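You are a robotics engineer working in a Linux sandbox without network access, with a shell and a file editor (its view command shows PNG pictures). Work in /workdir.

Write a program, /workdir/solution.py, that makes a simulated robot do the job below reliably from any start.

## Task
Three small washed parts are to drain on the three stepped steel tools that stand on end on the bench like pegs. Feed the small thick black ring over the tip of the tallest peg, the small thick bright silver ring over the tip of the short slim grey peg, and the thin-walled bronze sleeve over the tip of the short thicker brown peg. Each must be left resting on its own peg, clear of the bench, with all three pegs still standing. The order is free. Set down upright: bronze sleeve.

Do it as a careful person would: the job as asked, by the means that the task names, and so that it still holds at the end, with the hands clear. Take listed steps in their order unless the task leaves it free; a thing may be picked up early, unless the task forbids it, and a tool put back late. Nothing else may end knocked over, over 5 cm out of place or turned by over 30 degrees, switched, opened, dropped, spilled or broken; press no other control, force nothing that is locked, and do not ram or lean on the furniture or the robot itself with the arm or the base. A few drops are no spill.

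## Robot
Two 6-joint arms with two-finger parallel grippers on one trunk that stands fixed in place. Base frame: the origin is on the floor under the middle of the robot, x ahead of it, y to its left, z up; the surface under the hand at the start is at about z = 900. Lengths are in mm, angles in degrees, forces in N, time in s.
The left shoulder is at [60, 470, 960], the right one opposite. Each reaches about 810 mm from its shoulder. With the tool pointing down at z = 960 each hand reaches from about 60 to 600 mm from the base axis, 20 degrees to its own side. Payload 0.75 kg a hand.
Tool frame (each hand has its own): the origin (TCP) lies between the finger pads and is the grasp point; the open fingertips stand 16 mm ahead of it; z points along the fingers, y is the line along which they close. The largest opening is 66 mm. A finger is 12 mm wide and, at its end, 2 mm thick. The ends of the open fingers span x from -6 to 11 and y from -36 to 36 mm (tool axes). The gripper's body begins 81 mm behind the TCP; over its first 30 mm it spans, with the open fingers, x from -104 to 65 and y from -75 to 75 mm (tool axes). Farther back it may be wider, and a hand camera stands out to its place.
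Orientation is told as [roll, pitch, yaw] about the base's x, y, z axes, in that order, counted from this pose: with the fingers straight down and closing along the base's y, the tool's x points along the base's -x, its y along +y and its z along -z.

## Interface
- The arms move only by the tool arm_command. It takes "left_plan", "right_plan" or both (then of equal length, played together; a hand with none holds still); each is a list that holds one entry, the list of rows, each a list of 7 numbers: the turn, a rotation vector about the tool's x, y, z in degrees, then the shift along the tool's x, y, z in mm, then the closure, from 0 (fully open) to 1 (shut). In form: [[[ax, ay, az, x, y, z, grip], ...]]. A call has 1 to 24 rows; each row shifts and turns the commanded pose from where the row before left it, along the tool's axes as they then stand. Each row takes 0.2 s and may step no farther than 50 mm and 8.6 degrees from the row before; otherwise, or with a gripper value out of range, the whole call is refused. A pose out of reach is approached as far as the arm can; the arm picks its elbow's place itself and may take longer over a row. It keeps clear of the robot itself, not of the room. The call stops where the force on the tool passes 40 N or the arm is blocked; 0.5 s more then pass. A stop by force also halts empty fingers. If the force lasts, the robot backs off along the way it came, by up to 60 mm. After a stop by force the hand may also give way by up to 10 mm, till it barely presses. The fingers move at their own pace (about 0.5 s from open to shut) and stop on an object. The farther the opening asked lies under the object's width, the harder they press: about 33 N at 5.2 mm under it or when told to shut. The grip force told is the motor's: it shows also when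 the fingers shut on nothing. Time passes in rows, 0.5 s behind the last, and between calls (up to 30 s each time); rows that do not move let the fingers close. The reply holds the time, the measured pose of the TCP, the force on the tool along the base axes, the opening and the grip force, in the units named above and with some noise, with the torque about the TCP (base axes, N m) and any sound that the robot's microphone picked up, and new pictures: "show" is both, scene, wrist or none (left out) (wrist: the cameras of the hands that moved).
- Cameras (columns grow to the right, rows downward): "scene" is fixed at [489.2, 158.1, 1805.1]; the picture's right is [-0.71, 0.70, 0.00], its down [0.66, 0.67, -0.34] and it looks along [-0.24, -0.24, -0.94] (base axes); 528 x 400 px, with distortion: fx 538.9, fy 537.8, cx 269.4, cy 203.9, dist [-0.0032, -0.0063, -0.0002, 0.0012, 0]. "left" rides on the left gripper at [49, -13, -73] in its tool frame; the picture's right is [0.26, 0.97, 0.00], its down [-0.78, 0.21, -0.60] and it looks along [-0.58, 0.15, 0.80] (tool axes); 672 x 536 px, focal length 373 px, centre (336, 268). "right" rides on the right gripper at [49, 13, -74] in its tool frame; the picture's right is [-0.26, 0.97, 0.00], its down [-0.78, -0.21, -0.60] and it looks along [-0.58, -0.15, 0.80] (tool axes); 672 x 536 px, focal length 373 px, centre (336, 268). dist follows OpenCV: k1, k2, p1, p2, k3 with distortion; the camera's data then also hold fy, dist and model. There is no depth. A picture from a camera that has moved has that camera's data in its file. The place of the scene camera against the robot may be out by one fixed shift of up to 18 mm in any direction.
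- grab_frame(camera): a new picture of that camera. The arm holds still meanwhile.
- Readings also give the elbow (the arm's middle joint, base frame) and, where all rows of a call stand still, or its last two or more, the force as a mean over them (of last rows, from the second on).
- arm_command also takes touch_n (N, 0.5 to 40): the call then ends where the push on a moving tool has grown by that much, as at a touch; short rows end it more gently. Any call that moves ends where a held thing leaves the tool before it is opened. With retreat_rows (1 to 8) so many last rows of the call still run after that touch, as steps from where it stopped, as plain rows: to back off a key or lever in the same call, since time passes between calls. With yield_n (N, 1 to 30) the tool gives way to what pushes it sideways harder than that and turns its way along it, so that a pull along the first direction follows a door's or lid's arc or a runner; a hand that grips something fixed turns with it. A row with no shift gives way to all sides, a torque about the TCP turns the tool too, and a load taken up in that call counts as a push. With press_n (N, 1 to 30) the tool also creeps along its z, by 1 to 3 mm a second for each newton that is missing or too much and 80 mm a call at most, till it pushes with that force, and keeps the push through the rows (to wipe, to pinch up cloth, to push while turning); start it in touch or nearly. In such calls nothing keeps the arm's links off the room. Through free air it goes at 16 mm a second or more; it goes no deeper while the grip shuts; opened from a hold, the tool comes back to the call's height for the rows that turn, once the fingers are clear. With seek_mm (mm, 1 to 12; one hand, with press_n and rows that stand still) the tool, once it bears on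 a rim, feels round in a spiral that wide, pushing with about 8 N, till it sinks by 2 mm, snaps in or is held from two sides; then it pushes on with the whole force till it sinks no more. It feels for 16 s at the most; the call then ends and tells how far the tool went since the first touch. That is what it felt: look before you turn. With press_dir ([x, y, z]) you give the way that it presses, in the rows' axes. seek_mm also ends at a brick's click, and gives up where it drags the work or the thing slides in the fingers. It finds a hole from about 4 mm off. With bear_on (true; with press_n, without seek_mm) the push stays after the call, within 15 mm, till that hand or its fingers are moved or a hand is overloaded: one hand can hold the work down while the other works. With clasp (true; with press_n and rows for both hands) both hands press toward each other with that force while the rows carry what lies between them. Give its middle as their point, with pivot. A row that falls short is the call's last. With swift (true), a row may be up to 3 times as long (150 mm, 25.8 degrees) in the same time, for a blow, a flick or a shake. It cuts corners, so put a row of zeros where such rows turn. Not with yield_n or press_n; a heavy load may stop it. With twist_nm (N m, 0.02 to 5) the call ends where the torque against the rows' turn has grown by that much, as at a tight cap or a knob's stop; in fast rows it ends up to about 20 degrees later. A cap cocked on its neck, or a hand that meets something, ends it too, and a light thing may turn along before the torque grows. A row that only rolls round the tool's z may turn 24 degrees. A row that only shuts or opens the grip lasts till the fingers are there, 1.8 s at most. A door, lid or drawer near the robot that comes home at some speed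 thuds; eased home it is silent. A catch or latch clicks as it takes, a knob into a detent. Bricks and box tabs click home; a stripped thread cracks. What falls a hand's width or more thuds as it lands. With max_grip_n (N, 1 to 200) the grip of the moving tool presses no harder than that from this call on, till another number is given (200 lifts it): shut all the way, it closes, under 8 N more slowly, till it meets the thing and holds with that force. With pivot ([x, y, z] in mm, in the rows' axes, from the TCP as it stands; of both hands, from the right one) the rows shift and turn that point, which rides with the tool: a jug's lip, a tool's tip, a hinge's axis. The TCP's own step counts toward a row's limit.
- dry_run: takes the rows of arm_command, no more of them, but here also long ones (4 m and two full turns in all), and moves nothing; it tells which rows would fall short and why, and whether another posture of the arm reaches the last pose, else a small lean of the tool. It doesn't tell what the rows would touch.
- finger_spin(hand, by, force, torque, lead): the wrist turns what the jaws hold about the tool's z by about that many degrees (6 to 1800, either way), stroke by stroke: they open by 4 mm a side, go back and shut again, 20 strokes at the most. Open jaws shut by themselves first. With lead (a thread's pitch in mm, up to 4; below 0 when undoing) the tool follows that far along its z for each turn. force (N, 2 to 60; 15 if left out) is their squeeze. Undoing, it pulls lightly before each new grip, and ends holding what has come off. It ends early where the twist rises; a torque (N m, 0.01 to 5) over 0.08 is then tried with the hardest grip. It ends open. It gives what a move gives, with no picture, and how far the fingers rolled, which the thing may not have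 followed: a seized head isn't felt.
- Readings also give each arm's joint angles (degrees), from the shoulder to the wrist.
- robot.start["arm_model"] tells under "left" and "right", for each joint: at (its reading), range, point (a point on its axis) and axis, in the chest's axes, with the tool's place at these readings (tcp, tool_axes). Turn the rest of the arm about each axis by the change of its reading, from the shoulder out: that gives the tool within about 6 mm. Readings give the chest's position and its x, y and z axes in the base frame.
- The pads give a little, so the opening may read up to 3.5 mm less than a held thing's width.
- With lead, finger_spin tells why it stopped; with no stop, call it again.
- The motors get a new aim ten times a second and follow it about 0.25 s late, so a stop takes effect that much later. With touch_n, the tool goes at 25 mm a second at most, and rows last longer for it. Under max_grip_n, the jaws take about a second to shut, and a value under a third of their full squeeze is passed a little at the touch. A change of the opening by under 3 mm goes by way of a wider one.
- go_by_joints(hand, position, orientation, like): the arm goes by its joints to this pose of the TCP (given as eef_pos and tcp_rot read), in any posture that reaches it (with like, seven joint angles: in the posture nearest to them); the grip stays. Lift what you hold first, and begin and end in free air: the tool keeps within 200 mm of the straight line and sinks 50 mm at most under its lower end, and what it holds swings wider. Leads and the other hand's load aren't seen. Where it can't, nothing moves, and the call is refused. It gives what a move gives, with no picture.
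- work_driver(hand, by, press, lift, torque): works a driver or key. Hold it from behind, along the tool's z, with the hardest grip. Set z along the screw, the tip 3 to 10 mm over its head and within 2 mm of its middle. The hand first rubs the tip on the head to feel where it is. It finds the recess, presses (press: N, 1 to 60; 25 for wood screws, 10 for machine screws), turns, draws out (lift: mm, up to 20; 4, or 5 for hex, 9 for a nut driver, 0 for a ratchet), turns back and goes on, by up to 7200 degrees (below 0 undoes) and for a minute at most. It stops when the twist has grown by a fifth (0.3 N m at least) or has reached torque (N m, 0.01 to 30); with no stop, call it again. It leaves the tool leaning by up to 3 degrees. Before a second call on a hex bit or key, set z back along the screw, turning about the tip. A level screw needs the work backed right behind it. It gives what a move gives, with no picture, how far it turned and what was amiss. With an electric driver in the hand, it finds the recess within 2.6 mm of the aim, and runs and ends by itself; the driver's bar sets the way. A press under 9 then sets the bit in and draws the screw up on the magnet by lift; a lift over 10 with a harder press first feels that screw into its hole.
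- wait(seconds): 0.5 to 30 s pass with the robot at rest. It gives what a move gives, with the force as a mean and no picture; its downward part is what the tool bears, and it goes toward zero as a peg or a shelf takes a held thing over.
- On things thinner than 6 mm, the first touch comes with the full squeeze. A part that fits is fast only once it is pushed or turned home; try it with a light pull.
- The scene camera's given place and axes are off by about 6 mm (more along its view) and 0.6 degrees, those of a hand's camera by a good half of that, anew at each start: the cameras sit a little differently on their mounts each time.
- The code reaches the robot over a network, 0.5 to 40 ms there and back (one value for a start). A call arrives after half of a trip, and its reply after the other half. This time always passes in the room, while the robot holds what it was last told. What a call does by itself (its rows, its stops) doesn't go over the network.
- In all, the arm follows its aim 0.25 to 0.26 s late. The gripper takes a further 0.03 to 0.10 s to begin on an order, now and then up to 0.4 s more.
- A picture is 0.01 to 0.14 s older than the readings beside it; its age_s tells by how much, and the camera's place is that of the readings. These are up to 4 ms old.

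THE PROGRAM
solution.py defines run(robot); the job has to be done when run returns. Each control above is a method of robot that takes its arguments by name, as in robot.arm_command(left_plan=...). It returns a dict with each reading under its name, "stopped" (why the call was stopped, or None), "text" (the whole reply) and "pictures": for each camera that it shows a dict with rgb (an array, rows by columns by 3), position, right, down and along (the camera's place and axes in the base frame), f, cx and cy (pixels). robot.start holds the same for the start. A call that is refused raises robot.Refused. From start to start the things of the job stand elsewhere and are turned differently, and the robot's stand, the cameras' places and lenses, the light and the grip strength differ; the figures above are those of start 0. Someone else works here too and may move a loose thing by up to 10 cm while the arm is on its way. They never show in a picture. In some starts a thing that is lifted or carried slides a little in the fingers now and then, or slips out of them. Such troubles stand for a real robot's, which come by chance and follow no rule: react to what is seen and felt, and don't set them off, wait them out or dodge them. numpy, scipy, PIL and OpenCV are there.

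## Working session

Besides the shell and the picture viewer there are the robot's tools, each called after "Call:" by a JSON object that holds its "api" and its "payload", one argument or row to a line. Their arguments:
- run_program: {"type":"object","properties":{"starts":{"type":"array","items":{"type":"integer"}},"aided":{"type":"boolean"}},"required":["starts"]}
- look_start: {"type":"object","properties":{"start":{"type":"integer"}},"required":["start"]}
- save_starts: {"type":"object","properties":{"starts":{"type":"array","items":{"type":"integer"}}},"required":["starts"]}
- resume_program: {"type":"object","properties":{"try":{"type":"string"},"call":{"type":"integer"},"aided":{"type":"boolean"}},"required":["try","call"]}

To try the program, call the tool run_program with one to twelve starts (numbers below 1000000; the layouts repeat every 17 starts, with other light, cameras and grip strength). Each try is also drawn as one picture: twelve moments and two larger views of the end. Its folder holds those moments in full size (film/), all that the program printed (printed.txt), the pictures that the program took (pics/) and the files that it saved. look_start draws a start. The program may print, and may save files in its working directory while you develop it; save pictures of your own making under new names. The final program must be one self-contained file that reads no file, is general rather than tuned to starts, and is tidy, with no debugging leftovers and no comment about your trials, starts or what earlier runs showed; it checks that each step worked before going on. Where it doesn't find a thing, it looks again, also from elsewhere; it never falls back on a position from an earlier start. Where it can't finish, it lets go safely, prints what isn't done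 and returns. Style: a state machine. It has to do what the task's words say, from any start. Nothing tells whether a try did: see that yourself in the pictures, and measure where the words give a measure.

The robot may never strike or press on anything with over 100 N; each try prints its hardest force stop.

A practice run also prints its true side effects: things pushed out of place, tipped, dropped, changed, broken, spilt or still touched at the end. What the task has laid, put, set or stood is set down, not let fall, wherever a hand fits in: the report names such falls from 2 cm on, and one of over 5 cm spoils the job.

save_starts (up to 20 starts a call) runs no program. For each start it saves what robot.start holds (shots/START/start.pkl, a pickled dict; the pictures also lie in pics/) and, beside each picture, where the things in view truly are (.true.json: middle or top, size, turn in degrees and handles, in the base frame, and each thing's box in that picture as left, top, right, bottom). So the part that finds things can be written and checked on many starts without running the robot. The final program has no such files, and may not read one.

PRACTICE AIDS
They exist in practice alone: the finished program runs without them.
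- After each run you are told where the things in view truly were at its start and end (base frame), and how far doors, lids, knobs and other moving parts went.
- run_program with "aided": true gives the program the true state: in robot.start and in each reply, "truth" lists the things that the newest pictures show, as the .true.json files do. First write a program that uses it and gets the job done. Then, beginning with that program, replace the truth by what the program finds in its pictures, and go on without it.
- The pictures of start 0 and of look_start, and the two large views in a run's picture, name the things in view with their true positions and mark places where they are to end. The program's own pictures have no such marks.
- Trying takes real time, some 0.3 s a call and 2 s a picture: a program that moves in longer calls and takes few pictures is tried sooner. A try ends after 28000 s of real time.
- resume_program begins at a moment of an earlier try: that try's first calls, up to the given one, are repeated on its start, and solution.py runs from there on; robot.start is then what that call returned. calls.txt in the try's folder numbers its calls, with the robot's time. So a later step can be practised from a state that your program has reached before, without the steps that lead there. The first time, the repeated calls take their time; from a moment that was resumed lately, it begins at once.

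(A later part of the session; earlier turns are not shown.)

Call:
{"api": "run_program", "payload": {
  "starts": [102,103,104,105,106,107,108,109,110,111,112,113]
}}

```text
start 102: the program ran to its end; ended at 288 s after 188 calls; force stops 0; side effects: none; picture: runs/021_start102/film.png
truly, at the start (base frame, mm): dark spacer middle [350.0, 167.0, 913.0], turned -74.0 degrees; stepped mandrel middle [353.0, 68.0, 980.0], turned -156.0 degrees; steel spacer middle [321.0, -27.0, 914.0], turned 150.0 degrees; puller collet middle [421.0, -11.0, 945.0], turned -61.0 degrees; bronze bush middle [274.0, -121.0, 922.0], turned 27.0 degrees; bush driver middle [438.0, -183.0, 946.0], turned 37.0 degrees; red shop rag middle [346.0, 521.0, 901.0], its own corners [[247.0, 610.0, 901.0], [257.0, 428.0, 901.0], [442.0, 440.0, 902.0], [430.0, 622.0, 901.0]], 92% lying open; inspection cover middle [350.0, 310.0, 904.0], turned -90.0 degrees; gauge needle middle [602.0, 417.0, 1063.0], turned to -0.0 degrees (shut 0.0, open 270.0); oil seal middle [530.0, 530.0, 926.0], slid to 0.0 (shut 0.0, open 8.0); seal carrier middle [530.0, 530.0, 912.0], turned -90.0 degrees; pliers handle middle [491.0, -212.0, 906.0], turned to -0.0 degrees (shut 0.0, open 14.0); gauge lifter middle [630.0, 391.0, 1011.0], slid to -0.0 (shut 0.0, open 20.0); circlip pliers middle [521.0, -231.0, 905.0], turned -90.0 degrees; wire brush middle [330.0, 820.0, 920.0], turned -90.0 degrees; press ram middle [680.0, 630.0, 1148.0], slid to 0.0 (shut 0.0, open 85.0)
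truly, at the end (base frame, mm): dark spacer middle [353.0, 68.0, 1023.0], turned -81.0 degrees; stepped mandrel middle [353.0, 68.0, 980.0], turned -156.0 degrees; steel spacer middle [422.0, -10.0, 975.0], turned 124.0 degrees; puller collet middle [421.0, -11.0, 945.0], turned -61.0 degrees; bronze bush middle [438.0, -183.0, 994.0], turned 11.0 degrees; bush driver middle [438.0, -183.0, 946.0], turned 37.0 degrees; inspection cover middle [350.0, 310.0, 904.0], turned -90.0 degrees; bolted input shaft middle [635.0, -584.0, 1112.0], turned to 0.0 degrees (shut 0.0, open 360.0)
truly, parts that move: gauge needle turns from 0 (shut) to 270 (open) degrees: -0 at the start, -0 to -0 on the way, -0 at the end; oil seal slides from 0 (shut) to 8 (open) mm: 0 at the start, 0 to 0 on the way, 0 at the end; pliers handle turns from 0 (shut) to 14 (open) degrees: -0 at the start, -0 to -0 on the way, -0 at the end; gauge lifter slides from 0 (shut) to 20 (open) mm: -0 at the start, -0 to -0 on the way, -0 at the end; press ram slides from 0 (shut) to 85 (open) mm: 0 at the start, 0 to 0 on the way, 0 at the end; bolted input shaft turns from 0 (shut) to 360 (open) degrees: 0 at the start, 0 to 0 on the way, 0 at the end; hosed input shaft turns from 0 (shut) to 360 (open) degrees: -0 at the start, -0 to -0 on the way, -0 at the end

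start 103: the program ran to its end; ended at 472 s after 311 calls; force stops 0; side effects: none; picture: runs/021_start103/film.png
truly, at the start (base frame, mm): dark spacer middle [341.0, 176.0, 913.0], turned 133.0 degrees; stepped mandrel middle [497.0, 7.0, 980.0], turned 176.0 degrees; steel spacer middle [302.0, 7.0, 914.0], turned -119.0 degrees; puller collet middle [396.0, 1.0, 945.0], turned -2.0 degrees; bronze bush middle [369.0, -175.0, 922.0], turned 170.0 degrees; bush driver middle [429.0, -103.0, 946.0], turned 123.0 degrees; red shop rag middle [396.0, 521.0, 901.0], its own corners [[298.0, 610.0, 901.0], [307.0, 428.0, 901.0], [492.0, 440.0, 902.0], [480.0, 622.0, 901.0]], 92% lying open; inspection cover middle [400.0, 310.0, 904.0], turned -90.0 degrees; gauge needle middle [652.0, 417.0, 1063.0], turned to -0.0 degrees (shut 0.0, open 270.0); oil seal middle [580.0, 530.0, 926.0], slid to 0.0 (shut 0.0, open 8.0); seal carrier middle [580.0, 530.0, 912.0], turned -90.0 degrees; pliers handle middle [541.0, -213.0, 906.0], turned to -0.0 degrees (shut 0.0, open 14.0); wire brush middle [380.0, 820.0, 920.0], turned -90.0 degrees; circlip pliers middle [571.0, -231.0, 905.0], turned -90.0 degrees; gauge lifter middle [680.0, 391.0, 1011.0], slid to -0.0 (shut 0.0, open 20.0)
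truly, at the end (base frame, mm): dark spacer middle [498.0, 7.0, 1023.0], turned -152.0 degrees; stepped mandrel middle [497.0, 7.0, 980.0], turned 176.0 degrees; steel spacer middle [397.0, 1.0, 975.0], turned -149.0 degrees; puller collet middle [396.0, 1.0, 945.0], turned -2.0 degrees; bronze bush middle [430.0, -102.0, 994.0], turned -156.0 degrees; bush driver middle [429.0, -103.0, 946.0], turned 123.0 degrees; red shop rag middle [396.0, 521.0, 901.0], its own corners [[298.0, 610.0, 901.0], [307.0, 428.0, 901.0], [492.0, 440.0, 902.0], [480.0, 622.0, 901.0]], 92% lying open; inspection cover middle [400.0, 310.0, 904.0], turned -90.0 degrees; bolted input shaft middle [684.0, -585.0, 1112.0], turned to 0.0 degrees (shut 0.0, open 360.0)
truly, parts that move: gauge needle turns from 0 (shut) to 270 (open) degrees: -0 at the start, -0 to -0 on the way, -0 at the end; oil seal slides from 0 (shut) to 8 (open) mm: 0 at the start, 0 to 0 on the way, 0 at the end; pliers handle turns from 0 (shut) to 14 (open) degrees: -0 at the start, -0 to 0.2 on the way, 0.2 at the end; gauge lifter slides from 0 (shut) to 20 (open) mm: -0 at the start, -0 to -0 on the way, -0 at the end; bolted input shaft turns from 0 (shut) to 360 (open) degrees: 0 at the start, 0 to 0 on the way, 0 at the end; hosed input shaft turns from 0 (shut) to 360 (open) degrees: -0 at the start, -0 to -0 on the way, -0 at the end
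Interrupted in 'lift': the fingers have lost their load
Interrupted in 'carry': stopped in row 19 (right hand): the held thing left the tool; the commanded pose is now the measured one
Interrupted in 'lift': the fingers have lost their load
Interrupted in 'carry': stopped in row 11 (left hand): the held thing left the tool; the commanded pose is now the measured one

start 104: the program ran to its end; ended at 196 s after 147 calls; force stops 0; side effects: none; picture: runs/021_start104/film.png
truly, at the start (base frame, mm): dark spacer middle [286.0, -120.0, 913.0], turned -62.0 degrees; stepped mandrel middle [353.0, -11.0, 980.0], turned -43.0 degrees; steel spacer middle [451.0, -246.0, 914.0], turned -87.0 degrees; puller collet middle [415.0, -160.0, 945.0], turned 35.0 degrees; bronze bush middle [283.0, -364.0, 922.0], turned 169.0 degrees; bush driver middle [367.0, -465.0, 946.0], turned -73.0 degrees; red shop rag middle [346.0, 471.0, 901.0], its own corners [[247.0, 560.0, 901.0], [257.0, 378.0, 901.0], [442.0, 390.0, 902.0], [430.0, 572.0, 901.0]], 92% lying open; gauge needle middle [602.0, 367.0, 1063.0], turned to -0.0 degrees (shut 0.0, open 270.0); oil seal middle [530.0, 480.0, 926.0], slid to 0.0 (shut 0.0, open 8.0); inspection cover middle [350.0, 260.0, 904.0], turned -90.0 degrees; pliers handle middle [491.0, -262.0, 906.0], turned to -0.0 degrees (shut 0.0, open 14.0); seal carrier middle [530.0, 480.0, 912.0], turned -90.0 degrees; wire brush middle [330.0, 770.0, 920.0], turned -90.0 degrees; circlip pliers middle [521.0, -281.0, 905.0], turned -90.0 degrees; gauge lifter middle [630.0, 341.0, 1011.0], slid to -0.0 (shut 0.0, open 20.0); press ram middle [680.0, 580.0, 1148.0], slid to 0.0 (shut 0.0, open 85.0)
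truly, at the end (base frame, mm): dark spacer middle [353.0, -11.0, 1023.0], turned -33.0 degrees; stepped mandrel middle [353.0, -11.0, 980.0], turned -43.0 degrees; steel spacer middle [416.0, -160.0, 975.0], turned -96.0 degrees; puller collet middle [415.0, -160.0, 945.0], turned 35.0 degrees; bronze bush middle [367.0, -464.0, 994.0], turned -55.0 degrees; bush driver middle [367.0, -465.0, 946.0], turned -73.0 degrees; bolted input shaft middle [635.0, -634.0, 1112.0], turned to 0.0 degrees (shut 0.0, open 360.0)
truly, parts that move: gauge needle turns from 0 (shut) to 270 (open) degrees: -0 at the start, -0 to -0 on the way, -0 at the end; oil seal slides from 0 (shut) to 8 (open) mm: 0 at the start, 0 to 0 on the way, 0 at the end; pliers handle turns from 0 (shut) to 14 (open) degrees: -0 at the start, -0 to -0 on the way, -0 at the end; gauge lifter slides from 0 (shut) to 20 (open) mm: -0 at the start, -0 to -0 on the way, -0 at the end; press ram slides from 0 (shut) to 85 (open) mm: 0 at the start, 0 to 0 on the way, 0 at the end; bolted input shaft turns from 0 (shut) to 360 (open) degrees: 0 at the start, 0 to 0 on the way, 0 at the end; hosed input shaft turns from 0 (shut) to 360 (open) degrees: -0 at the start, -0 to -0 on the way, -0 at the end

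start 105: the program ran to its end; ended at 271 s after 188 calls; force stops 0; side effects: none; picture: runs/021_start105/film.png
truly, at the start (base frame, mm): dark spacer middle [368.0, 96.0, 913.0], turned -139.0 degrees; stepped mandrel middle [263.0, -12.0, 980.0], turned -84.0 degrees; steel spacer middle [448.0, -152.0, 914.0], turned -48.0 degrees; puller collet middle [428.0, -69.0, 945.0], turned -149.0 degrees; bronze bush middle [346.0, -358.0, 922.0], turned 26.0 degrees; bush driver middle [427.0, -256.0, 946.0], turned 141.0 degrees; red shop rag middle [346.0, 521.0, 901.0], its own corners [[247.0, 610.0, 901.0], [257.0, 428.0, 901.0], [442.0, 440.0, 902.0], [430.0, 622.0, 901.0]], 92% lying open; inspection cover middle [350.0, 310.0, 904.0], turned -90.0 degrees; gauge needle middle [602.0, 417.0, 1063.0], turned to -0.0 degrees (shut 0.0, open 270.0); oil seal middle [530.0, 530.0, 926.0], slid to 0.0 (shut 0.0, open 8.0); pliers handle middle [491.0, -212.0, 906.0], turned to -0.0 degrees (shut 0.0, open 14.0); seal carrier middle [530.0, 530.0, 912.0], turned -90.0 degrees; circlip pliers middle [521.0, -231.0, 905.0], turned -90.0 degrees; gauge lifter middle [630.0, 391.0, 1011.0], slid to -0.0 (shut 0.0, open 20.0); wire brush middle [330.0, 820.0, 920.0], turned -90.0 degrees; press ram middle [680.0, 630.0, 1148.0], slid to 0.0 (shut 0.0, open 85.0)
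truly, at the end (base frame, mm): dark spacer middle [261.0, -12.0, 1023.0], turned -156.0 degrees; stepped mandrel middle [263.0, -12.0, 980.0], turned -84.0 degrees; steel spacer middle [428.0, -68.0, 975.0], turned -110.0 degrees; puller collet middle [428.0, -69.0, 945.0], turned -148.0 degrees; bronze bush middle [426.0, -255.0, 994.0], turned 31.0 degrees; bush driver middle [427.0, -256.0, 946.0], turned 141.0 degrees; inspection cover middle [350.0, 310.0, 904.0], turned -90.0 degrees; bolted input shaft middle [635.0, -584.0, 1112.0], turned to 0.0 degrees (shut 0.0, open 360.0)
truly, parts that move: gauge needle turns from 0 (shut) to 270 (open) degrees: -0 at the start, -0 to -0 on the way, -0 at the end; oil seal slides from 0 (shut) to 8 (open) mm: 0 at the start, 0 to 0 on the way, 0 at the end; pliers handle turns from 0 (shut) to 14 (open) degrees: -0 at the start, -0 to -0 on the way, -0 at the end; gauge lifter slides from 0 (shut) to 20 (open) mm: -0 at the start, -0 to -0 on the way, -0 at the end; press ram slides from 0 (shut) to 85 (open) mm: 0 at the start, 0 to 0 on the way, 0 at the end; bolted input shaft turns from 0 (shut) to 360 (open) degrees: 0 at the start, 0 to 0 on the way, 0 at the end
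Interrupted in 'carry': stopped in row 14 (right hand): the held thing left the tool; the commanded pose is now the measured one
Interrupted in 'lift': the fingers have lost their load

start 106: the program ran to its end; ended at 246 s after 169 calls; force stops 0; side effects: none; picture: runs/021_start106/film.png
truly, at the start (base frame, mm): dark spacer middle [350.0, 114.0, 913.0], turned -45.0 degrees; stepped mandrel middle [451.0, 40.0, 980.0], turned 106.0 degrees; steel spacer middle [332.0, -42.0, 914.0], turned -90.0 degrees; puller collet middle [444.0, -270.0, 945.0], turned 45.0 degrees; bronze bush middle [311.0, -235.0, 922.0], turned 160.0 degrees; bush driver middle [413.0, -371.0, 946.0], turned 74.0 degrees; red shop rag middle [346.0, 521.0, 901.0], its own corners [[247.0, 610.0, 901.0], [257.0, 428.0, 901.0], [442.0, 440.0, 902.0], [430.0, 622.0, 901.0]], 92% lying open; inspection cover middle [350.0, 310.0, 904.0], turned -90.0 degrees; gauge needle middle [602.0, 417.0, 1063.0], turned to -0.0 degrees (shut 0.0, open 270.0); oil seal middle [530.0, 530.0, 926.0], slid to 0.0 (shut 0.0, open 8.0); pliers handle middle [491.0, -212.0, 906.0], turned to -0.0 degrees (shut 0.0, open 14.0); seal carrier middle [530.0, 530.0, 912.0], turned -90.0 degrees; circlip pliers middle [521.0, -231.0, 905.0], turned -90.0 degrees; gauge lifter middle [630.0, 391.0, 1011.0], slid to -0.0 (shut 0.0, open 20.0); neutral switch middle [589.0, -296.0, 910.0], turned -135.0 degrees; wire brush middle [330.0, 820.0, 920.0], turned -90.0 degrees
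truly, at the end (base frame, mm): dark spacer middle [450.0, 40.0, 1023.0], turned -22.0 degrees; stepped mandrel middle [451.0, 40.0, 980.0], turned 106.0 degrees; steel spacer middle [445.0, -270.0, 975.0], turned -130.0 degrees; puller collet middle [444.0, -270.0, 945.0], turned 45.0 degrees; bronze bush middle [413.0, -371.0, 994.0], turned -168.0 degrees; bush driver middle [413.0, -371.0, 946.0], turned 74.0 degrees; red shop rag middle [346.0, 521.0, 901.0], its own corners [[247.0, 610.0, 901.0], [257.0, 428.0, 901.0], [442.0, 440.0, 902.0], [430.0, 622.0, 901.0]], 92% lying open; inspection cover middle [350.0, 310.0, 904.0], turned -90.0 degrees; bolted input shaft middle [635.0, -584.0, 1112.0], turned to 0.0 degrees (shut 0.0, open 360.0)
truly, parts that move: gauge needle turns from 0 (shut) to 270 (open) degrees: -0 at the start, -0 to -0 on the way, -0 at the end; oil seal slides from 0 (shut) to 8 (open) mm: 0 at the start, 0 to 0 on the way, 0 at the end; pliers handle turns from 0 (shut) to 14 (open) degrees: -0 at the start, -0 to -0 on the way, -0 at the end; gauge lifter slides from 0 (shut) to 20 (open) mm: -0 at the start, -0 to -0 on the way, -0 at the end; bolted input shaft turns from 0 (shut) to 360 (open) degrees: 0 at the start, 0 to 0 on the way, 0 at the end; press ram slides from 0 (shut) to 85 (open) mm: 0 at the start, 0 to 0 on the way, 0 at the end; hosed input shaft turns from 0 (shut) to 360 (open) degrees: -0 at the start, -0 to -0 on the way, -0 at the end
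Interrupted in 'carry': stopped in row 13 (right hand): the held thing left the tool; the commanded pose is now the measured one

start 107: the program ran to its end; ended at 219 s after 153 calls; force stops 0; side effects: none; picture: runs/021_start107/film.png
truly, at the start (base frame, mm): dark spacer middle [426.0, 121.0, 913.0], turned 156.0 degrees; stepped mandrel middle [417.0, -76.0, 980.0], turned -169.0 degrees; steel spacer middle [269.0, -106.0, 914.0], turned -11.0 degrees; puller collet middle [301.0, -287.0, 945.0], turned 166.0 degrees; bronze bush middle [390.0, -300.0, 922.0], turned -133.0 degrees; bush driver middle [426.0, -380.0, 946.0], turned 5.0 degrees; red shop rag middle [346.0, 521.0, 901.0], its own corners [[248.0, 610.0, 901.0], [257.0, 428.0, 901.0], [442.0, 440.0, 902.0], [430.0, 622.0, 901.0]], 92% lying open; inspection cover middle [350.0, 310.0, 904.0], turned -90.0 degrees; gauge needle middle [602.0, 417.0, 1063.0], turned to -0.0 degrees (shut 0.0, open 270.0); oil seal middle [530.0, 530.0, 926.0], slid to 0.0 (shut 0.0, open 8.0); seal carrier middle [530.0, 530.0, 912.0], turned -90.0 degrees; pliers handle middle [491.0, -213.0, 906.0], turned to -0.0 degrees (shut 0.0, open 14.0); gauge lifter middle [630.0, 391.0, 1011.0], slid to -0.0 (shut 0.0, open 20.0); circlip pliers middle [521.0, -231.0, 905.0], turned -90.0 degrees; wire brush middle [330.0, 820.0, 920.0], turned -90.0 degrees; press ram middle [680.0, 630.0, 1148.0], slid to 0.0 (shut 0.0, open 85.0)
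truly, at the end (base frame, mm): dark spacer middle [418.0, -76.0, 1023.0], turned 156.0 degrees; stepped mandrel middle [417.0, -76.0, 980.0], turned -169.0 degrees; steel spacer middle [300.0, -287.0, 975.0], turned 44.0 degrees; puller collet middle [301.0, -287.0, 945.0], turned 166.0 degrees; bronze bush middle [427.0, -380.0, 994.0], turned -97.0 degrees; bush driver middle [426.0, -380.0, 946.0], turned 5.0 degrees; inspection cover middle [350.0, 310.0, 904.0], turned -90.0 degrees; bolted input shaft middle [634.0, -585.0, 1112.0], turned to 0.0 degrees (shut 0.0, open 360.0)
truly, parts that move: gauge needle turns from 0 (shut) to 270 (open) degrees: -0 at the start, -0 to -0 on the way, -0 at the end; oil seal slides from 0 (shut) to 8 (open) mm: 0 at the start, 0 to 0 on the way, 0 at the end; pliers handle turns from 0 (shut) to 14 (open) degrees: -0 at the start, -0 to -0 on the way, -0 at the end; gauge lifter slides from 0 (shut) to 20 (open) mm: -0 at the start, -0 to -0 on the way, -0 at the end; press ram slides from 0 (shut) to 85 (open) mm: 0 at the start, 0 to 0 on the way, 0 at the end; bolted input shaft turns from 0 (shut) to 360 (open) degrees: 0 at the start, 0 to 0 on the way, 0 at the end; hosed input shaft turns from 0 (shut) to 360 (open) degrees: -0 at the start, -0 to -0 on the way, -0 at the end

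start 108: the program ran to its end; ended at 288 s after 202 calls; force stops 0; side effects: none; picture: runs/021_start108/film.png
truly, at the start (base frame, mm): dark spacer middle [329.0, 136.0, 913.0], turned -28.0 degrees; stepped mandrel middle [520.0, 29.0, 980.0], turned -173.0 degrees; steel spacer middle [334.0, 55.0, 914.0], turned 27.0 degrees; puller collet middle [495.0, -66.0, 945.0], turned 75.0 degrees; bronze bush middle [319.0, -72.0, 922.0], turned -168.0 degrees; bush driver middle [487.0, -155.0, 946.0], turned 80.0 degrees; inspection cover middle [400.0, 260.0, 904.0], turned -90.0 degrees; pliers handle middle [541.0, -263.0, 906.0], turned to -0.0 degrees (shut 0.0, open 14.0); circlip pliers middle [571.0, -281.0, 905.0], turned -90.0 degrees; soak pan middle [615.0, 185.0, 925.0], turned -90.0 degrees
truly, at the end (base frame, mm): dark spacer middle [520.0, 30.0, 1023.0], turned 25.0 degrees; stepped mandrel middle [520.0, 29.0, 980.0], turned -173.0 degrees; steel spacer middle [495.0, -67.0, 975.0], turned -30.0 degrees; puller collet middle [495.0, -66.0, 945.0], turned 75.0 degrees; bronze bush middle [488.0, -155.0, 994.0], turned 171.0 degrees; bush driver middle [487.0, -155.0, 946.0], turned 80.0 degrees; red shop rag middle [396.0, 471.0, 901.0], its own corners [[297.0, 560.0, 901.0], [307.0, 378.0, 901.0], [492.0, 390.0, 902.0], [480.0, 572.0, 901.0]], 92% lying open; inspection cover middle [400.0, 260.0, 904.0], turned -90.0 degrees
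truly, parts that move: pliers handle turns from 0 (shut) to 14 (open) degrees: -0 at the start, -0 to -0 on the way, -0 at the end; gauge needle turns from 0 (shut) to 270 (open) degrees: -0 at the start, -0 to -0 on the way, -0 at the end; oil seal slides from 0 (shut) to 8 (open) mm: 0 at the start, 0 to 0 on the way, 0 at the end; gauge lifter slides from 0 (shut) to 20 (open) mm: -0 at the start, -0 to -0 on the way, -0 at the end; hosed input shaft turns from 0 (shut) to 360 (open) degrees: -0 at the start, -0 to -0 on the way, -0 at the end
Interrupted in 'lift': stopped in row 1 (right hand): the held thing left the tool; the commanded pose is now the measured one

start 109: the program ran to its end; ended at 207 s after 150 calls; force stops 0; side effects: none; picture: runs/021_start109/film.png
truly, at the start (base frame, mm): dark spacer middle [265.0, 252.0, 913.0], turned -105.0 degrees; stepped mandrel middle [397.0, 239.0, 980.0], turned -91.0 degrees; steel spacer middle [411.0, 23.0, 914.0], turned -82.0 degrees; puller collet middle [407.0, 97.0, 945.0], turned 106.0 degrees; bronze bush middle [370.0, -253.0, 922.0], turned 69.0 degrees; bush driver middle [298.0, -209.0, 946.0], turned 71.0 degrees; pliers handle middle [491.0, -113.0, 906.0], turned to -0.0 degrees (shut 0.0, open 14.0); inspection cover middle [350.0, 410.0, 904.0], turned -90.0 degrees; circlip pliers middle [521.0, -131.0, 905.0], turned -90.0 degrees; soak pan middle [565.0, 335.0, 925.0], turned -90.0 degrees; neutral switch middle [589.0, -197.0, 910.0], turned -135.0 degrees; breather middle [592.0, -217.0, 907.0], turned 37.0 degrees; pump drive gear middle [611.0, -146.0, 907.0], turned -96.0 degrees; pump ring gear middle [616.0, -146.0, 907.0], turned -95.0 degrees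; washer middle [590.0, -238.0, 901.0], turned -90.0 degrees; cap nut middle [593.0, -252.0, 904.0], turned -90.0 degrees
truly, at the end (base frame, mm): dark spacer middle [397.0, 239.0, 1023.0], turned 171.0 degrees; stepped mandrel middle [397.0, 239.0, 980.0], turned -91.0 degrees; steel spacer middle [407.0, 97.0, 975.0], turned -98.0 degrees; puller collet middle [407.0, 97.0, 945.0], turned 106.0 degrees; bronze bush middle [299.0, -209.0, 994.0], turned 19.0 degrees; bush driver middle [298.0, -209.0, 946.0], turned 71.0 degrees; inspection cover middle [350.0, 410.0, 904.0], turned -90.0 degrees; red shop rag middle [346.0, 621.0, 901.0], its own corners [[248.0, 710.0, 901.0], [257.0, 528.0, 901.0], [442.0, 540.0, 902.0], [430.0, 722.0, 901.0]], 92% lying open; bolted input shaft middle [634.0, -485.0, 1112.0], turned to 0.0 degrees (shut 0.0, open 360.0); gauge lifter middle [630.0, 491.0, 1011.0], slid to -0.0 (shut 0.0, open 20.0); oil seal middle [530.0, 630.0, 926.0], slid to 0.0 (shut 0.0, open 8.0); seal carrier middle [530.0, 630.0, 912.0], turned -90.0 degrees
truly, parts that move: pliers handle turns from 0 (shut) to 14 (open) degrees: -0 at the start, -0 to -0 on the way, -0 at the end; bolted input shaft turns from 0 (shut) to 360 (open) degrees: 0 at the start, 0 to 0 on the way, 0 at the end; gauge needle turns from 0 (shut) to 270 (open) degrees: -0 at the start, -0 to -0 on the way, -0 at the end; gauge lifter slides from 0 (shut) to 20 (open) mm: -0 at the start, -0 to -0 on the way, -0 at the end; oil seal slides from 0 (shut) to 8 (open) mm: 0 at the start, 0 to 0 on the way, 0 at the end; hosed input shaft turns from 0 (shut) to 360 (open) degrees: -0 at the start, -0 to -0 on the way, -0 at the end

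start 110: the program ran to its end; ended at 212 s after 149 calls; force stops 0; side effects: none; picture: runs/021_start110/film.png
truly, at the start (base frame, mm): dark spacer middle [433.0, 202.0, 913.0], turned -144.0 degrees; stepped mandrel middle [309.0, 40.0, 980.0], turned 148.0 degrees; steel spacer middle [389.0, -175.0, 914.0], turned -90.0 degrees; puller collet middle [460.0, -57.0, 945.0], turned 20.0 degrees; bronze bush middle [452.0, -160.0, 922.0], turned -23.0 degrees; bush driver middle [360.0, -247.0, 946.0], turned -153.0 degrees; red shop rag middle [396.0, 571.0, 901.0], its own corners [[298.0, 660.0, 901.0], [307.0, 478.0, 901.0], [492.0, 490.0, 902.0], [480.0, 672.0, 901.0]], 92% lying open; inspection cover middle [400.0, 360.0, 904.0], turned -90.0 degrees; gauge needle middle [652.0, 467.0, 1063.0], turned to -0.0 degrees (shut 0.0, open 270.0); pliers handle middle [541.0, -163.0, 906.0], turned to -0.0 degrees (shut 0.0, open 14.0); oil seal middle [580.0, 580.0, 926.0], slid to 0.0 (shut 0.0, open 8.0); seal carrier middle [580.0, 580.0, 912.0], turned -90.0 degrees; circlip pliers middle [571.0, -181.0, 905.0], turned -90.0 degrees; gauge lifter middle [680.0, 441.0, 1011.0], slid to -0.0 (shut 0.0, open 20.0); neutral switch middle [639.0, -247.0, 910.0], turned -135.0 degrees
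truly, at the end (base frame, mm): dark spacer middle [309.0, 41.0, 1023.0], turned -170.0 degrees; stepped mandrel middle [309.0, 40.0, 980.0], turned 148.0 degrees; steel spacer middle [461.0, -57.0, 975.0], turned 18.0 degrees; puller collet middle [460.0, -57.0, 945.0], turned 20.0 degrees; bronze bush middle [358.0, -247.0, 994.0], turned -77.0 degrees; bush driver middle [360.0, -247.0, 946.0], turned -153.0 degrees; inspection cover middle [400.0, 360.0, 904.0], turned -90.0 degrees; bolted input shaft middle [684.0, -535.0, 1112.0], turned to 0.0 degrees (shut 0.0, open 360.0)
truly, parts that move: gauge needle turns from 0 (shut) to 270 (open) degrees: -0 at the start, -0 to -0 on the way, -0 at the end; pliers handle turns from 0 (shut) to 14 (open) degrees: -0 at the start, -0 to -0 on the way, -0 at the end; oil seal slides from 0 (shut) to 8 (open) mm: 0 at the start, 0 to 0 on the way, 0 at the end; gauge lifter slides from 0 (shut) to 20 (open) mm: -0 at the start, -0 to -0 on the way, -0 at the end; bolted input shaft turns from 0 (shut) to 360 (open) degrees: 0 at the start, 0 to 0 on the way, 0 at the end

start 111: the program ran to its end; ended at 217 s after 154 calls; force stops 0; side effects: none; picture: runs/021_start111/film.png
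truly, at the start (base frame, mm): dark spacer middle [490.0, 156.0, 913.0], turned 113.0 degrees; stepped mandrel middle [496.0, 38.0, 980.0], turned 8.0 degrees; steel spacer middle [447.0, -88.0, 914.0], turned -156.0 degrees; puller collet middle [581.0, -36.0, 945.0], turned 110.0 degrees; bronze bush middle [457.0, -315.0, 922.0], turned 138.0 degrees; bush driver middle [563.0, -217.0, 946.0], turned -21.0 degrees; red shop rag middle [496.0, 471.0, 901.0], its own corners [[397.0, 560.0, 901.0], [407.0, 378.0, 901.0], [592.0, 390.0, 902.0], [580.0, 572.0, 901.0]], 92% lying open; inspection cover middle [500.0, 260.0, 904.0], turned -90.0 degrees; wire brush middle [480.0, 770.0, 920.0], turned -90.0 degrees; pliers handle middle [641.0, -262.0, 906.0], turned to -0.0 degrees (shut 0.0, open 14.0)
truly, at the end (base frame, mm): dark spacer middle [497.0, 38.0, 1023.0], turned 116.0 degrees; stepped mandrel middle [496.0, 38.0, 980.0], turned 8.0 degrees; steel spacer middle [580.0, -36.0, 975.0], turned -168.0 degrees; puller collet middle [581.0, -36.0, 945.0], turned 110.0 degrees; bronze bush middle [563.0, -217.0, 994.0], turned 141.0 degrees; bush driver middle [563.0, -217.0, 946.0], turned -21.0 degrees; red shop rag middle [496.0, 471.0, 901.0], its own corners [[397.0, 560.0, 901.0], [407.0, 378.0, 901.0], [592.0, 390.0, 902.0], [580.0, 572.0, 901.0]], 92% lying open
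truly, parts that move: pliers handle turns from 0 (shut) to 14 (open) degrees: -0 at the start, -0 to -0 on the way, -0 at the end; gauge lifter slides from 0 (shut) to 20 (open) mm: -0 at the start, -0 to -0 on the way, -0 at the end; oil seal slides from 0 (shut) to 8 (open) mm: 0 at the start, 0 to 0 on the way, 0 at the end; hosed input shaft turns from 0 (shut) to 360 (open) degrees: -0 at the start, -0 to -0 on the way, -0 at the end

start 112: the program ran to its end; ended at 194 s after 141 calls; force stops 0; side effects: none; picture: runs/021_start112/film.png
truly, at the start (base frame, mm): dark spacer middle [380.0, 93.0, 913.0], turned 2.0 degrees; stepped mandrel middle [430.0, 7.0, 980.0], turned 23.0 degrees; steel spacer middle [351.0, -111.0, 914.0], turned 80.0 degrees; puller collet middle [451.0, -107.0, 945.0], turned 107.0 degrees; bronze bush middle [256.0, -182.0, 922.0], turned -41.0 degrees; bush driver middle [341.0, -187.0, 946.0], turned -24.0 degrees; red shop rag middle [346.0, 571.0, 901.0], its own corners [[247.0, 660.0, 901.0], [257.0, 478.0, 901.0], [442.0, 490.0, 902.0], [430.0, 672.0, 901.0]], 92% lying open; inspection cover middle [350.0, 360.0, 904.0], turned -90.0 degrees; gauge needle middle [602.0, 467.0, 1063.0], turned to -0.0 degrees (shut 0.0, open 270.0); pliers handle middle [491.0, -162.0, 906.0], turned to -0.0 degrees (shut 0.0, open 14.0); circlip pliers middle [521.0, -181.0, 905.0], turned -90.0 degrees; oil seal middle [530.0, 580.0, 926.0], slid to 0.0 (shut 0.0, open 8.0); seal carrier middle [530.0, 580.0, 912.0], turned -90.0 degrees; gauge lifter middle [630.0, 441.0, 1011.0], slid to -0.0 (shut 0.0, open 20.0); neutral switch middle [589.0, -246.0, 910.0], turned -135.0 degrees; breather middle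 [592.0, -267.0, 907.0], turned 37.0 degrees
truly, at the end (base frame, mm): dark spacer middle [430.0, 8.0, 1023.0], turned 20.0 degrees; stepped mandrel middle [430.0, 7.0, 980.0], turned 23.0 degrees; steel spacer middle [452.0, -106.0, 975.0], turned 165.0 degrees; puller collet middle [451.0, -107.0, 945.0], turned 107.0 degrees; bronze bush middle [340.0, -187.0, 994.0], turned -2.0 degrees; bush driver middle [341.0, -187.0, 946.0], turned -24.0 degrees; inspection cover middle [350.0, 360.0, 904.0], turned -90.0 degrees; bolted input shaft middle [635.0, -534.0, 1112.0], turned to 0.0 degrees (shut 0.0, open 360.0)
truly, parts that move: gauge needle turns from 0 (shut) to 270 (open) degrees: -0 at the start, -0 to -0 on the way, -0 at the end; pliers handle turns from 0 (shut) to 14 (open) degrees: -0 at the start, -0 to -0 on the way, -0 at the end; oil seal slides from 0 (shut) to 8 (open) mm: 0 at the start, 0 to 0 on the way, 0 at the end; gauge lifter slides from 0 (shut) to 20 (open) mm: -0 at the start, -0 to -0 on the way, -0 at the end; press ram slides from 0 (shut) to 85 (open) mm: 0 at the start, 0 to 0 on the way, 0 at the end; bolted input shaft turns from 0 (shut) to 360 (open) degrees: 0 at the start, 0 to 0 on the way, 0 at the end; hosed input shaft turns from 0 (shut) to 360 (open) degrees: -0 at the start, -0 to -0 on the way, -0 at the end

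start 113: the program ran to its end; ended at 217 s after 155 calls; force stops 0; side effects: none; picture: runs/021_start113/film.png
truly, at the start (base frame, mm): dark spacer middle [480.0, 252.0, 913.0], turned -175.0 degrees; stepped mandrel middle [438.0, 97.0, 980.0], turned -114.0 degrees; steel spacer middle [306.0, 38.0, 914.0], turned -144.0 degrees; puller collet middle [505.0, 32.0, 945.0], turned -111.0 degrees; bronze bush middle [329.0, -150.0, 922.0], turned -114.0 degrees; bush driver middle [394.0, -262.0, 946.0], turned 115.0 degrees; red shop rag middle [396.0, 571.0, 901.0], its own corners [[297.0, 660.0, 901.0], [307.0, 478.0, 901.0], [492.0, 490.0, 902.0], [480.0, 672.0, 901.0]], 92% lying open; inspection cover middle [400.0, 360.0, 904.0], turned -90.0 degrees; gauge needle middle [652.0, 467.0, 1063.0], turned to -0.0 degrees (shut 0.0, open 270.0); oil seal middle [580.0, 580.0, 926.0], slid to 0.0 (shut 0.0, open 8.0); seal carrier middle [580.0, 580.0, 912.0], turned -90.0 degrees; gauge lifter middle [680.0, 441.0, 1011.0], slid to -0.0 (shut 0.0, open 20.0); soak pan middle [615.0, 285.0, 925.0], turned -90.0 degrees; wire brush middle [380.0, 870.0, 920.0], turned -90.0 degrees
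truly, at the end (base frame, mm): dark spacer middle [438.0, 97.0, 1023.0], turned 161.0 degrees; stepped mandrel middle [438.0, 97.0, 980.0], turned -114.0 degrees; steel spacer middle [505.0, 32.0, 975.0], turned -133.0 degrees; puller collet middle [505.0, 32.0, 945.0], turned -111.0 degrees; bronze bush middle [393.0, -261.0, 994.0], turned -128.0 degrees; bush driver middle [394.0, -262.0, 946.0], turned 115.0 degrees; red shop rag middle [396.0, 571.0, 901.0], its own corners [[297.0, 660.0, 901.0], [307.0, 478.0, 901.0], [492.0, 490.0, 902.0], [480.0, 672.0, 901.0]], 92% lying open; inspection cover middle [400.0, 360.0, 904.0], turned -90.0 degrees; bolted input shaft middle [685.0, -534.0, 1112.0], turned to 0.0 degrees (shut 0.0, open 360.0)
truly, parts that move: gauge needle turns from 0 (shut) to 270 (open) degrees: -0 at the start, -0 to -0 on the way, -0 at the end; oil seal slides from 0 (shut) to 8 (open) mm: 0 at the start, 0 to 0 on the way, 0 at the end; gauge lifter slides from 0 (shut) to 20 (open) mm: -0 at the start, -0 to -0 on the way, -0 at the end; bolted input shaft turns from 0 (shut) to 360 (open) degrees: 0 at the start, 0 to 0 on the way, 0 at the end; pliers handle turns from 0 (shut) to 14 (open) degrees: -0 at the start, -0 to -0 on the way, -0 at the end; hosed input shaft turns from 0 (shut) to 360 (open) degrees: -0 at the start, -0 to -0 on the way, -0 at the end
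```

View /workdir/runs/021_start103/film.png

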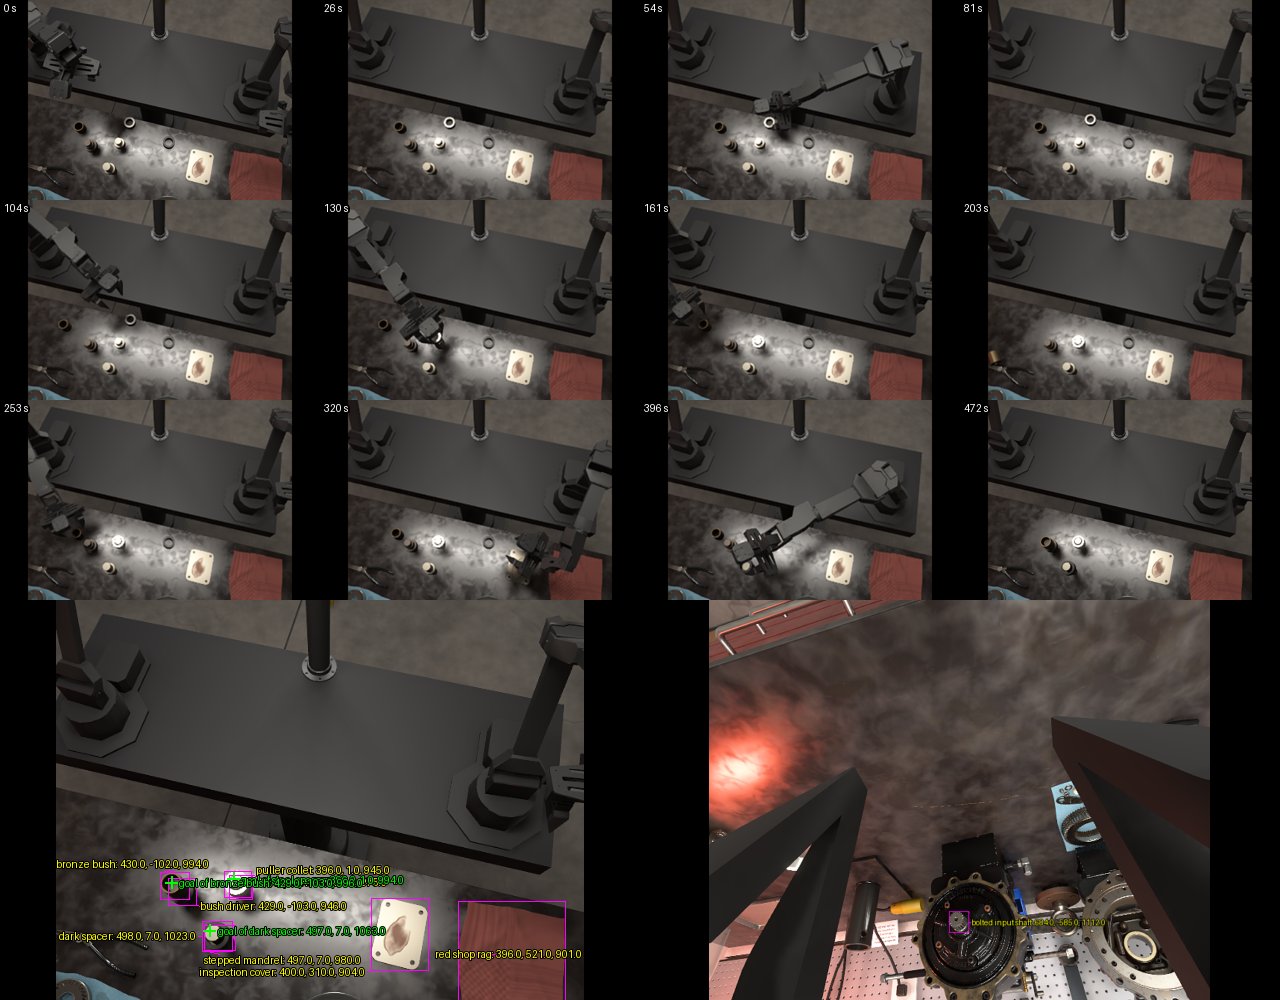

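Call:
{"api": "run_program", "payload": {
  "starts": [114,115,116,117,118]
}}

```text
start 114: the program ran to its end; ended at 252 s after 189 calls; force stops 0; side effects: none; picture: runs/022_start114/film.png
truly, at the start (base frame, mm): dark spacer middle [373.0, 158.0, 913.0], turned 5.0 degrees; stepped mandrel middle [345.0, -81.0, 980.0], turned -44.0 degrees; steel spacer middle [295.0, -178.0, 914.0], turned 14.0 degrees; puller collet middle [497.0, -163.0, 945.0], turned 23.0 degrees; bronze bush middle [314.0, -273.0, 922.0], turned -83.0 degrees; bush driver middle [449.0, -298.0, 946.0], turned 25.0 degrees; red shop rag middle [396.0, 471.0, 901.0], its own corners [[297.0, 560.0, 901.0], [307.0, 378.0, 901.0], [492.0, 390.0, 902.0], [480.0, 572.0, 901.0]], 92% lying open; inspection cover middle [400.0, 260.0, 904.0], turned -90.0 degrees; pliers handle middle [541.0, -263.0, 906.0], turned to -0.0 degrees (shut 0.0, open 14.0); oil seal middle [580.0, 480.0, 926.0], slid to 0.0 (shut 0.0, open 8.0); wire brush middle [380.0, 770.0, 920.0], turned -90.0 degrees; gauge needle middle [652.0, 367.0, 1063.0], turned to -0.0 degrees (shut 0.0, open 270.0); circlip pliers middle [571.0, -281.0, 905.0], turned -90.0 degrees; seal carrier middle [580.0, 480.0, 912.0], turned -90.0 degrees; neutral switch middle [639.0, -347.0, 910.0], turned -135.0 degrees; gauge lifter middle [680.0, 341.0, 1011.0], slid to -0.0 (shut 0.0, open 20.0)
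truly, at the end (base frame, mm): dark spacer middle [345.0, -80.0, 1023.0], turned 28.0 degrees; stepped mandrel middle [345.0, -81.0, 980.0], turned -44.0 degrees; steel spacer middle [497.0, -163.0, 975.0], turned -35.0 degrees; puller collet middle [497.0, -163.0, 945.0], turned 23.0 degrees; bronze bush middle [450.0, -298.0, 994.0], turned -45.0 degrees; bush driver middle [449.0, -298.0, 946.0], turned 25.0 degrees; red shop rag middle [396.0, 471.0, 901.0], its own corners [[297.0, 560.0, 901.0], [307.0, 378.0, 901.0], [492.0, 390.0, 902.0], [480.0, 572.0, 901.0]], 92% lying open; inspection cover middle [400.0, 260.0, 904.0], turned -90.0 degrees
truly, parts that move: pliers handle turns from 0 (shut) to 14 (open) degrees: -0 at the start, -0 to -0 on the way, -0 at the end; oil seal slides from 0 (shut) to 8 (open) mm: 0 at the start, 0 to 0 on the way, 0 at the end; gauge needle turns from 0 (shut) to 270 (open) degrees: -0 at the start, -0 to -0 on the way, -0 at the end; gauge lifter slides from 0 (shut) to 20 (open) mm: -0 at the start, -0 to -0 on the way, -0 at the end; press ram slides from 0 (shut) to 85 (open) mm: 0 at the start, 0 to 0 on the way, 0 at the end

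start 115: the program ran to its end; ended at 207 s after 150 calls; force stops 0; side effects: none; picture: runs/022_start115/film.png
truly, at the start (base frame, mm): dark spacer middle [337.0, 272.0, 913.0], turned 136.0 degrees; stepped mandrel middle [316.0, 165.0, 980.0], turned 28.0 degrees; steel spacer middle [413.0, 49.0, 914.0], turned -127.0 degrees; puller collet middle [413.0, -31.0, 945.0], turned -84.0 degrees; bronze bush middle [264.0, -193.0, 922.0], turned 73.0 degrees; bush driver middle [408.0, -129.0, 946.0], turned 131.0 degrees; bolted input shaft middle [635.0, -384.0, 1112.0], turned to 0.0 degrees (shut 0.0, open 360.0); pliers handle middle [491.0, -12.0, 906.0], turned to -0.0 degrees (shut 0.0, open 14.0); circlip pliers middle [521.0, -31.0, 905.0], turned -90.0 degrees; spanners drawer middle [410.0, -550.0, 740.0], slid to 0.0 (shut 0.0, open 400.0)
truly, at the end (base frame, mm): dark spacer middle [316.0, 166.0, 1023.0], turned 111.0 degrees; stepped mandrel middle [316.0, 165.0, 980.0], turned 28.0 degrees; steel spacer middle [413.0, -31.0, 975.0], turned -74.0 degrees; puller collet middle [413.0, -31.0, 945.0], turned -84.0 degrees; bronze bush middle [410.0, -130.0, 994.0], turned 113.0 degrees; bush driver middle [408.0, -129.0, 946.0], turned 131.0 degrees; inspection cover middle [350.0, 510.0, 904.0], turned -90.0 degrees; bolted input shaft middle [635.0, -384.0, 1112.0], turned to 0.0 degrees (shut 0.0, open 360.0); red shop rag middle [346.0, 721.0, 901.0], its own corners [[247.0, 810.0, 901.0], [257.0, 628.0, 901.0], [442.0, 640.0, 902.0], [430.0, 822.0, 901.0]], 92% lying open; soak pan middle [565.0, 435.0, 925.0], turned -90.0 degrees; gauge lifter middle [630.0, 591.0, 1011.0], slid to -0.0 (shut 0.0, open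 20.0)
truly, parts that move: bolted input shaft turns from 0 (shut) to 360 (open) degrees: 0 at the start, 0 to 0 on the way, 0 at the end; pliers handle turns from 0 (shut) to 14 (open) degrees: -0 at the start, -0 to -0 on the way, -0 at the end; spanners drawer slides from 0 (shut) to 400 (open) mm: 0 at the start, 0 to 0 on the way, 0 at the end; gauge lifter slides from 0 (shut) to 20 (open) mm: -0 at the start, -0 to -0 on the way, -0 at the end; gauge needle turns from 0 (shut) to 270 (open) degrees: -0 at the start, -0 to -0 on the way, -0 at the end; hosed input shaft turns from 0 (shut) to 360 (open) degrees: -0 at the start, -0 to -0 on the way, -0 at the end

start 116: the program ran to its end; ended at 228 s after 161 calls; force stops 0; side effects: none; picture: runs/022_start116/film.png
truly, at the start (base frame, mm): dark spacer middle [367.0, 73.0, 913.0], turned -97.0 degrees; stepped mandrel middle [303.0, 80.0, 980.0], turned 35.0 degrees; steel spacer middle [247.0, -46.0, 914.0], turned -77.0 degrees; puller collet middle [320.0, 6.0, 945.0], turned 17.0 degrees; bronze bush middle [250.0, -316.0, 922.0], turned -82.0 degrees; bush driver middle [276.0, -162.0, 946.0], turned 43.0 degrees; red shop rag middle [346.0, 521.0, 901.0], its own corners [[247.0, 610.0, 901.0], [257.0, 428.0, 901.0], [442.0, 440.0, 902.0], [430.0, 622.0, 901.0]], 92% lying open; inspection cover middle [350.0, 310.0, 904.0], turned -90.0 degrees; gauge needle middle [602.0, 417.0, 1063.0], turned to -0.0 degrees (shut 0.0, open 270.0); pliers handle middle [491.0, -212.0, 906.0], turned to -0.0 degrees (shut 0.0, open 14.0); oil seal middle [530.0, 530.0, 926.0], slid to 0.0 (shut 0.0, open 8.0); circlip pliers middle [521.0, -231.0, 905.0], turned -90.0 degrees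; seal carrier middle [530.0, 530.0, 912.0], turned -90.0 degrees; gauge lifter middle [630.0, 391.0, 1011.0], slid to -0.0 (shut 0.0, open 20.0); neutral switch middle [589.0, -296.0, 910.0], turned -135.0 degrees; wire brush middle [330.0, 820.0, 920.0], turned -90.0 degrees
truly, at the end (base frame, mm): dark spacer middle [303.0, 80.0, 1023.0], turned -27.0 degrees; stepped mandrel middle [303.0, 80.0, 980.0], turned 35.0 degrees; steel spacer middle [319.0, 6.0, 975.0], turned 36.0 degrees; puller collet middle [320.0, 6.0, 945.0], turned 17.0 degrees; bronze bush middle [276.0, -161.0, 994.0], turned 34.0 degrees; bush driver middle [276.0, -162.0, 946.0], turned 42.0 degrees; red shop rag middle [346.0, 521.0, 901.0], its own corners [[247.0, 610.0, 901.0], [257.0, 428.0, 901.0], [442.0, 440.0, 902.0], [430.0, 622.0, 901.0]], 92% lying open; inspection cover middle [350.0, 310.0, 904.0], turned -90.0 degrees; bolted input shaft middle [635.0, -584.0, 1112.0], turned to 0.0 degrees (shut 0.0, open 360.0)
truly, parts that move: gauge needle turns from 0 (shut) to 270 (open) degrees: -0 at the start, -0 to -0 on the way, -0 at the end; pliers handle turns from 0 (shut) to 14 (open) degrees: -0 at the start, -0 to -0 on the way, -0 at the end; oil seal slides from 0 (shut) to 8 (open) mm: 0 at the start, 0 to 0 on the way, 0 at the end; gauge lifter slides from 0 (shut) to 20 (open) mm: -0 at the start, -0 to -0 on the way, -0 at the end; press ram slides from 0 (shut) to 85 (open) mm: 0 at the start, 0 to 0 on the way, 0 at the end; bolted input shaft turns from 0 (shut) to 360 (open) degrees: 0 at the start, 0 to 0 on the way, 0 at the end; hosed input shaft turns from 0 (shut) to 360 (open) degrees: -0 at the start, -0 to -0 on the way, -0 at the end

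start 117: the program ran to its end; ended at 215 s after 156 calls; force stops 0; side effects: none; picture: runs/022_start117/film.png
truly, at the start (base frame, mm): dark spacer middle [407.0, 154.0, 913.0], turned 172.0 degrees; stepped mandrel middle [341.0, 66.0, 980.0], turned 8.0 degrees; steel spacer middle [329.0, -129.0, 914.0], turned -71.0 degrees; puller collet middle [503.0, 14.0, 945.0], turned 157.0 degrees; bronze bush middle [357.0, -259.0, 922.0], turned 148.0 degrees; bush driver middle [484.0, -196.0, 946.0], turned -10.0 degrees; red shop rag middle [396.0, 521.0, 901.0], its own corners [[297.0, 610.0, 901.0], [307.0, 428.0, 901.0], [492.0, 440.0, 902.0], [480.0, 622.0, 901.0]], 92% lying open; inspection cover middle [400.0, 310.0, 904.0], turned -90.0 degrees; gauge needle middle [652.0, 417.0, 1063.0], turned to -0.0 degrees (shut 0.0, open 270.0); oil seal middle [580.0, 530.0, 926.0], slid to 0.0 (shut 0.0, open 8.0); seal carrier middle [580.0, 530.0, 912.0], turned -90.0 degrees; pliers handle middle [541.0, -212.0, 906.0], turned to -0.0 degrees (shut 0.0, open 14.0); wire brush middle [380.0, 820.0, 920.0], turned -90.0 degrees; gauge lifter middle [680.0, 391.0, 1011.0], slid to -0.0 (shut 0.0, open 20.0); circlip pliers middle [571.0, -231.0, 905.0], turned -90.0 degrees
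truly, at the end (base frame, mm): dark spacer middle [340.0, 67.0, 1023.0], turned 170.0 degrees; stepped mandrel middle [341.0, 66.0, 980.0], turned 8.0 degrees; steel spacer middle [503.0, 15.0, 975.0], turned -64.0 degrees; puller collet middle [503.0, 14.0, 945.0], turned 157.0 degrees; bronze bush middle [485.0, -196.0, 994.0], turned -172.0 degrees; bush driver middle [484.0, -196.0, 946.0], turned -10.0 degrees; red shop rag middle [396.0, 521.0, 901.0], its own corners [[297.0, 610.0, 901.0], [307.0, 428.0, 901.0], [492.0, 440.0, 902.0], [480.0, 622.0, 901.0]], 92% lying open; inspection cover middle [400.0, 310.0, 904.0], turned -90.0 degrees
truly, parts that move: gauge needle turns from 0 (shut) to 270 (open) degrees: -0 at the start, -0 to -0 on the way, -0 at the end; oil seal slides from 0 (shut) to 8 (open) mm: 0 at the start, 0 to 0 on the way, 0 at the end; pliers handle turns from 0 (shut) to 14 (open) degrees: -0 at the start, -0 to -0 on the way, -0 at the end; gauge lifter slides from 0 (shut) to 20 (open) mm: -0 at the start, -0 to -0 on the way, -0 at the end; bolted input shaft turns from 0 (shut) to 360 (open) degrees: 0 at the start, 0 to 0 on the way, 0 at the end; hosed input shaft turns from 0 (shut) to 360 (open) degrees: -0 at the start, -0 to -0 on the way, -0 at the end

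start 118: the program ran to its end; ended at 215 s after 172 calls; force stops 0; side effects: none; picture: runs/022_start118/film.png
truly, at the start (base frame, mm): dark spacer middle [331.0, 179.0, 913.0], turned 113.0 degrees; stepped mandrel middle [365.0, 35.0, 980.0], turned -151.0 degrees; steel spacer middle [270.0, 17.0, 914.0], turned 56.0 degrees; puller collet middle [440.0, 2.0, 945.0], turned 56.0 degrees; bronze bush middle [353.0, -147.0, 922.0], turned 93.0 degrees; bush driver middle [411.0, -279.0, 946.0], turned 85.0 degrees; inspection cover middle [350.0, 310.0, 904.0], turned -90.0 degrees; pliers handle middle [491.0, -213.0, 906.0], turned to -0.0 degrees (shut 0.0, open 14.0); circlip pliers middle [521.0, -231.0, 905.0], turned -90.0 degrees; soak pan middle [565.0, 235.0, 925.0], turned -90.0 degrees
truly, at the end (base frame, mm): dark spacer middle [364.0, 35.0, 1023.0], turned 145.0 degrees; stepped mandrel middle [365.0, 35.0, 980.0], turned -151.0 degrees; steel spacer middle [440.0, 3.0, 975.0], turned 106.0 degrees; puller collet middle [440.0, 2.0, 945.0], turned 56.0 degrees; bronze bush middle [410.0, -279.0, 994.0], turned 73.0 degrees; bush driver middle [411.0, -279.0, 946.0], turned 85.0 degrees; red shop rag middle [346.0, 521.0, 901.0], its own corners [[248.0, 610.0, 901.0], [257.0, 428.0, 901.0], [442.0, 440.0, 902.0], [430.0, 622.0, 901.0]], 92% lying open; inspection cover middle [350.0, 310.0, 904.0], turned -90.0 degrees; bolted input shaft middle [634.0, -585.0, 1112.0], turned to 0.0 degrees (shut 0.0, open 360.0); oil seal middle [530.0, 530.0, 926.0], slid to 0.0 (shut 0.0, open 8.0); seal carrier middle [530.0, 530.0, 912.0], turned -90.0 degrees
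truly, parts that move: pliers handle turns from 0 (shut) to 14 (open) degrees: -0 at the start, -0 to -0 on the way, -0 at the end; bolted input shaft turns from 0 (shut) to 360 (open) degrees: 0 at the start, 0 to 0 on the way, 0 at the end; oil seal slides from 0 (shut) to 8 (open) mm: 0 at the start, 0 to 0 on the way, 0 at the end; gauge lifter slides from 0 (shut) to 20 (open) mm: -0 at the start, -0 to -0 on the way, -0 at the end; press ram slides from 0 (shut) to 85 (open) mm: 0 at the start, 0 to 0 on the way, 0 at the end; gauge needle turns from 0 (shut) to 270 (open) degrees: -0 at the start, -0 to -0 on the way, -0 at the end; hosed input shaft turns from 0 (shut) to 360 (open) degrees: -0 at the start, -0 to -0 on the way, -0 at the end
```

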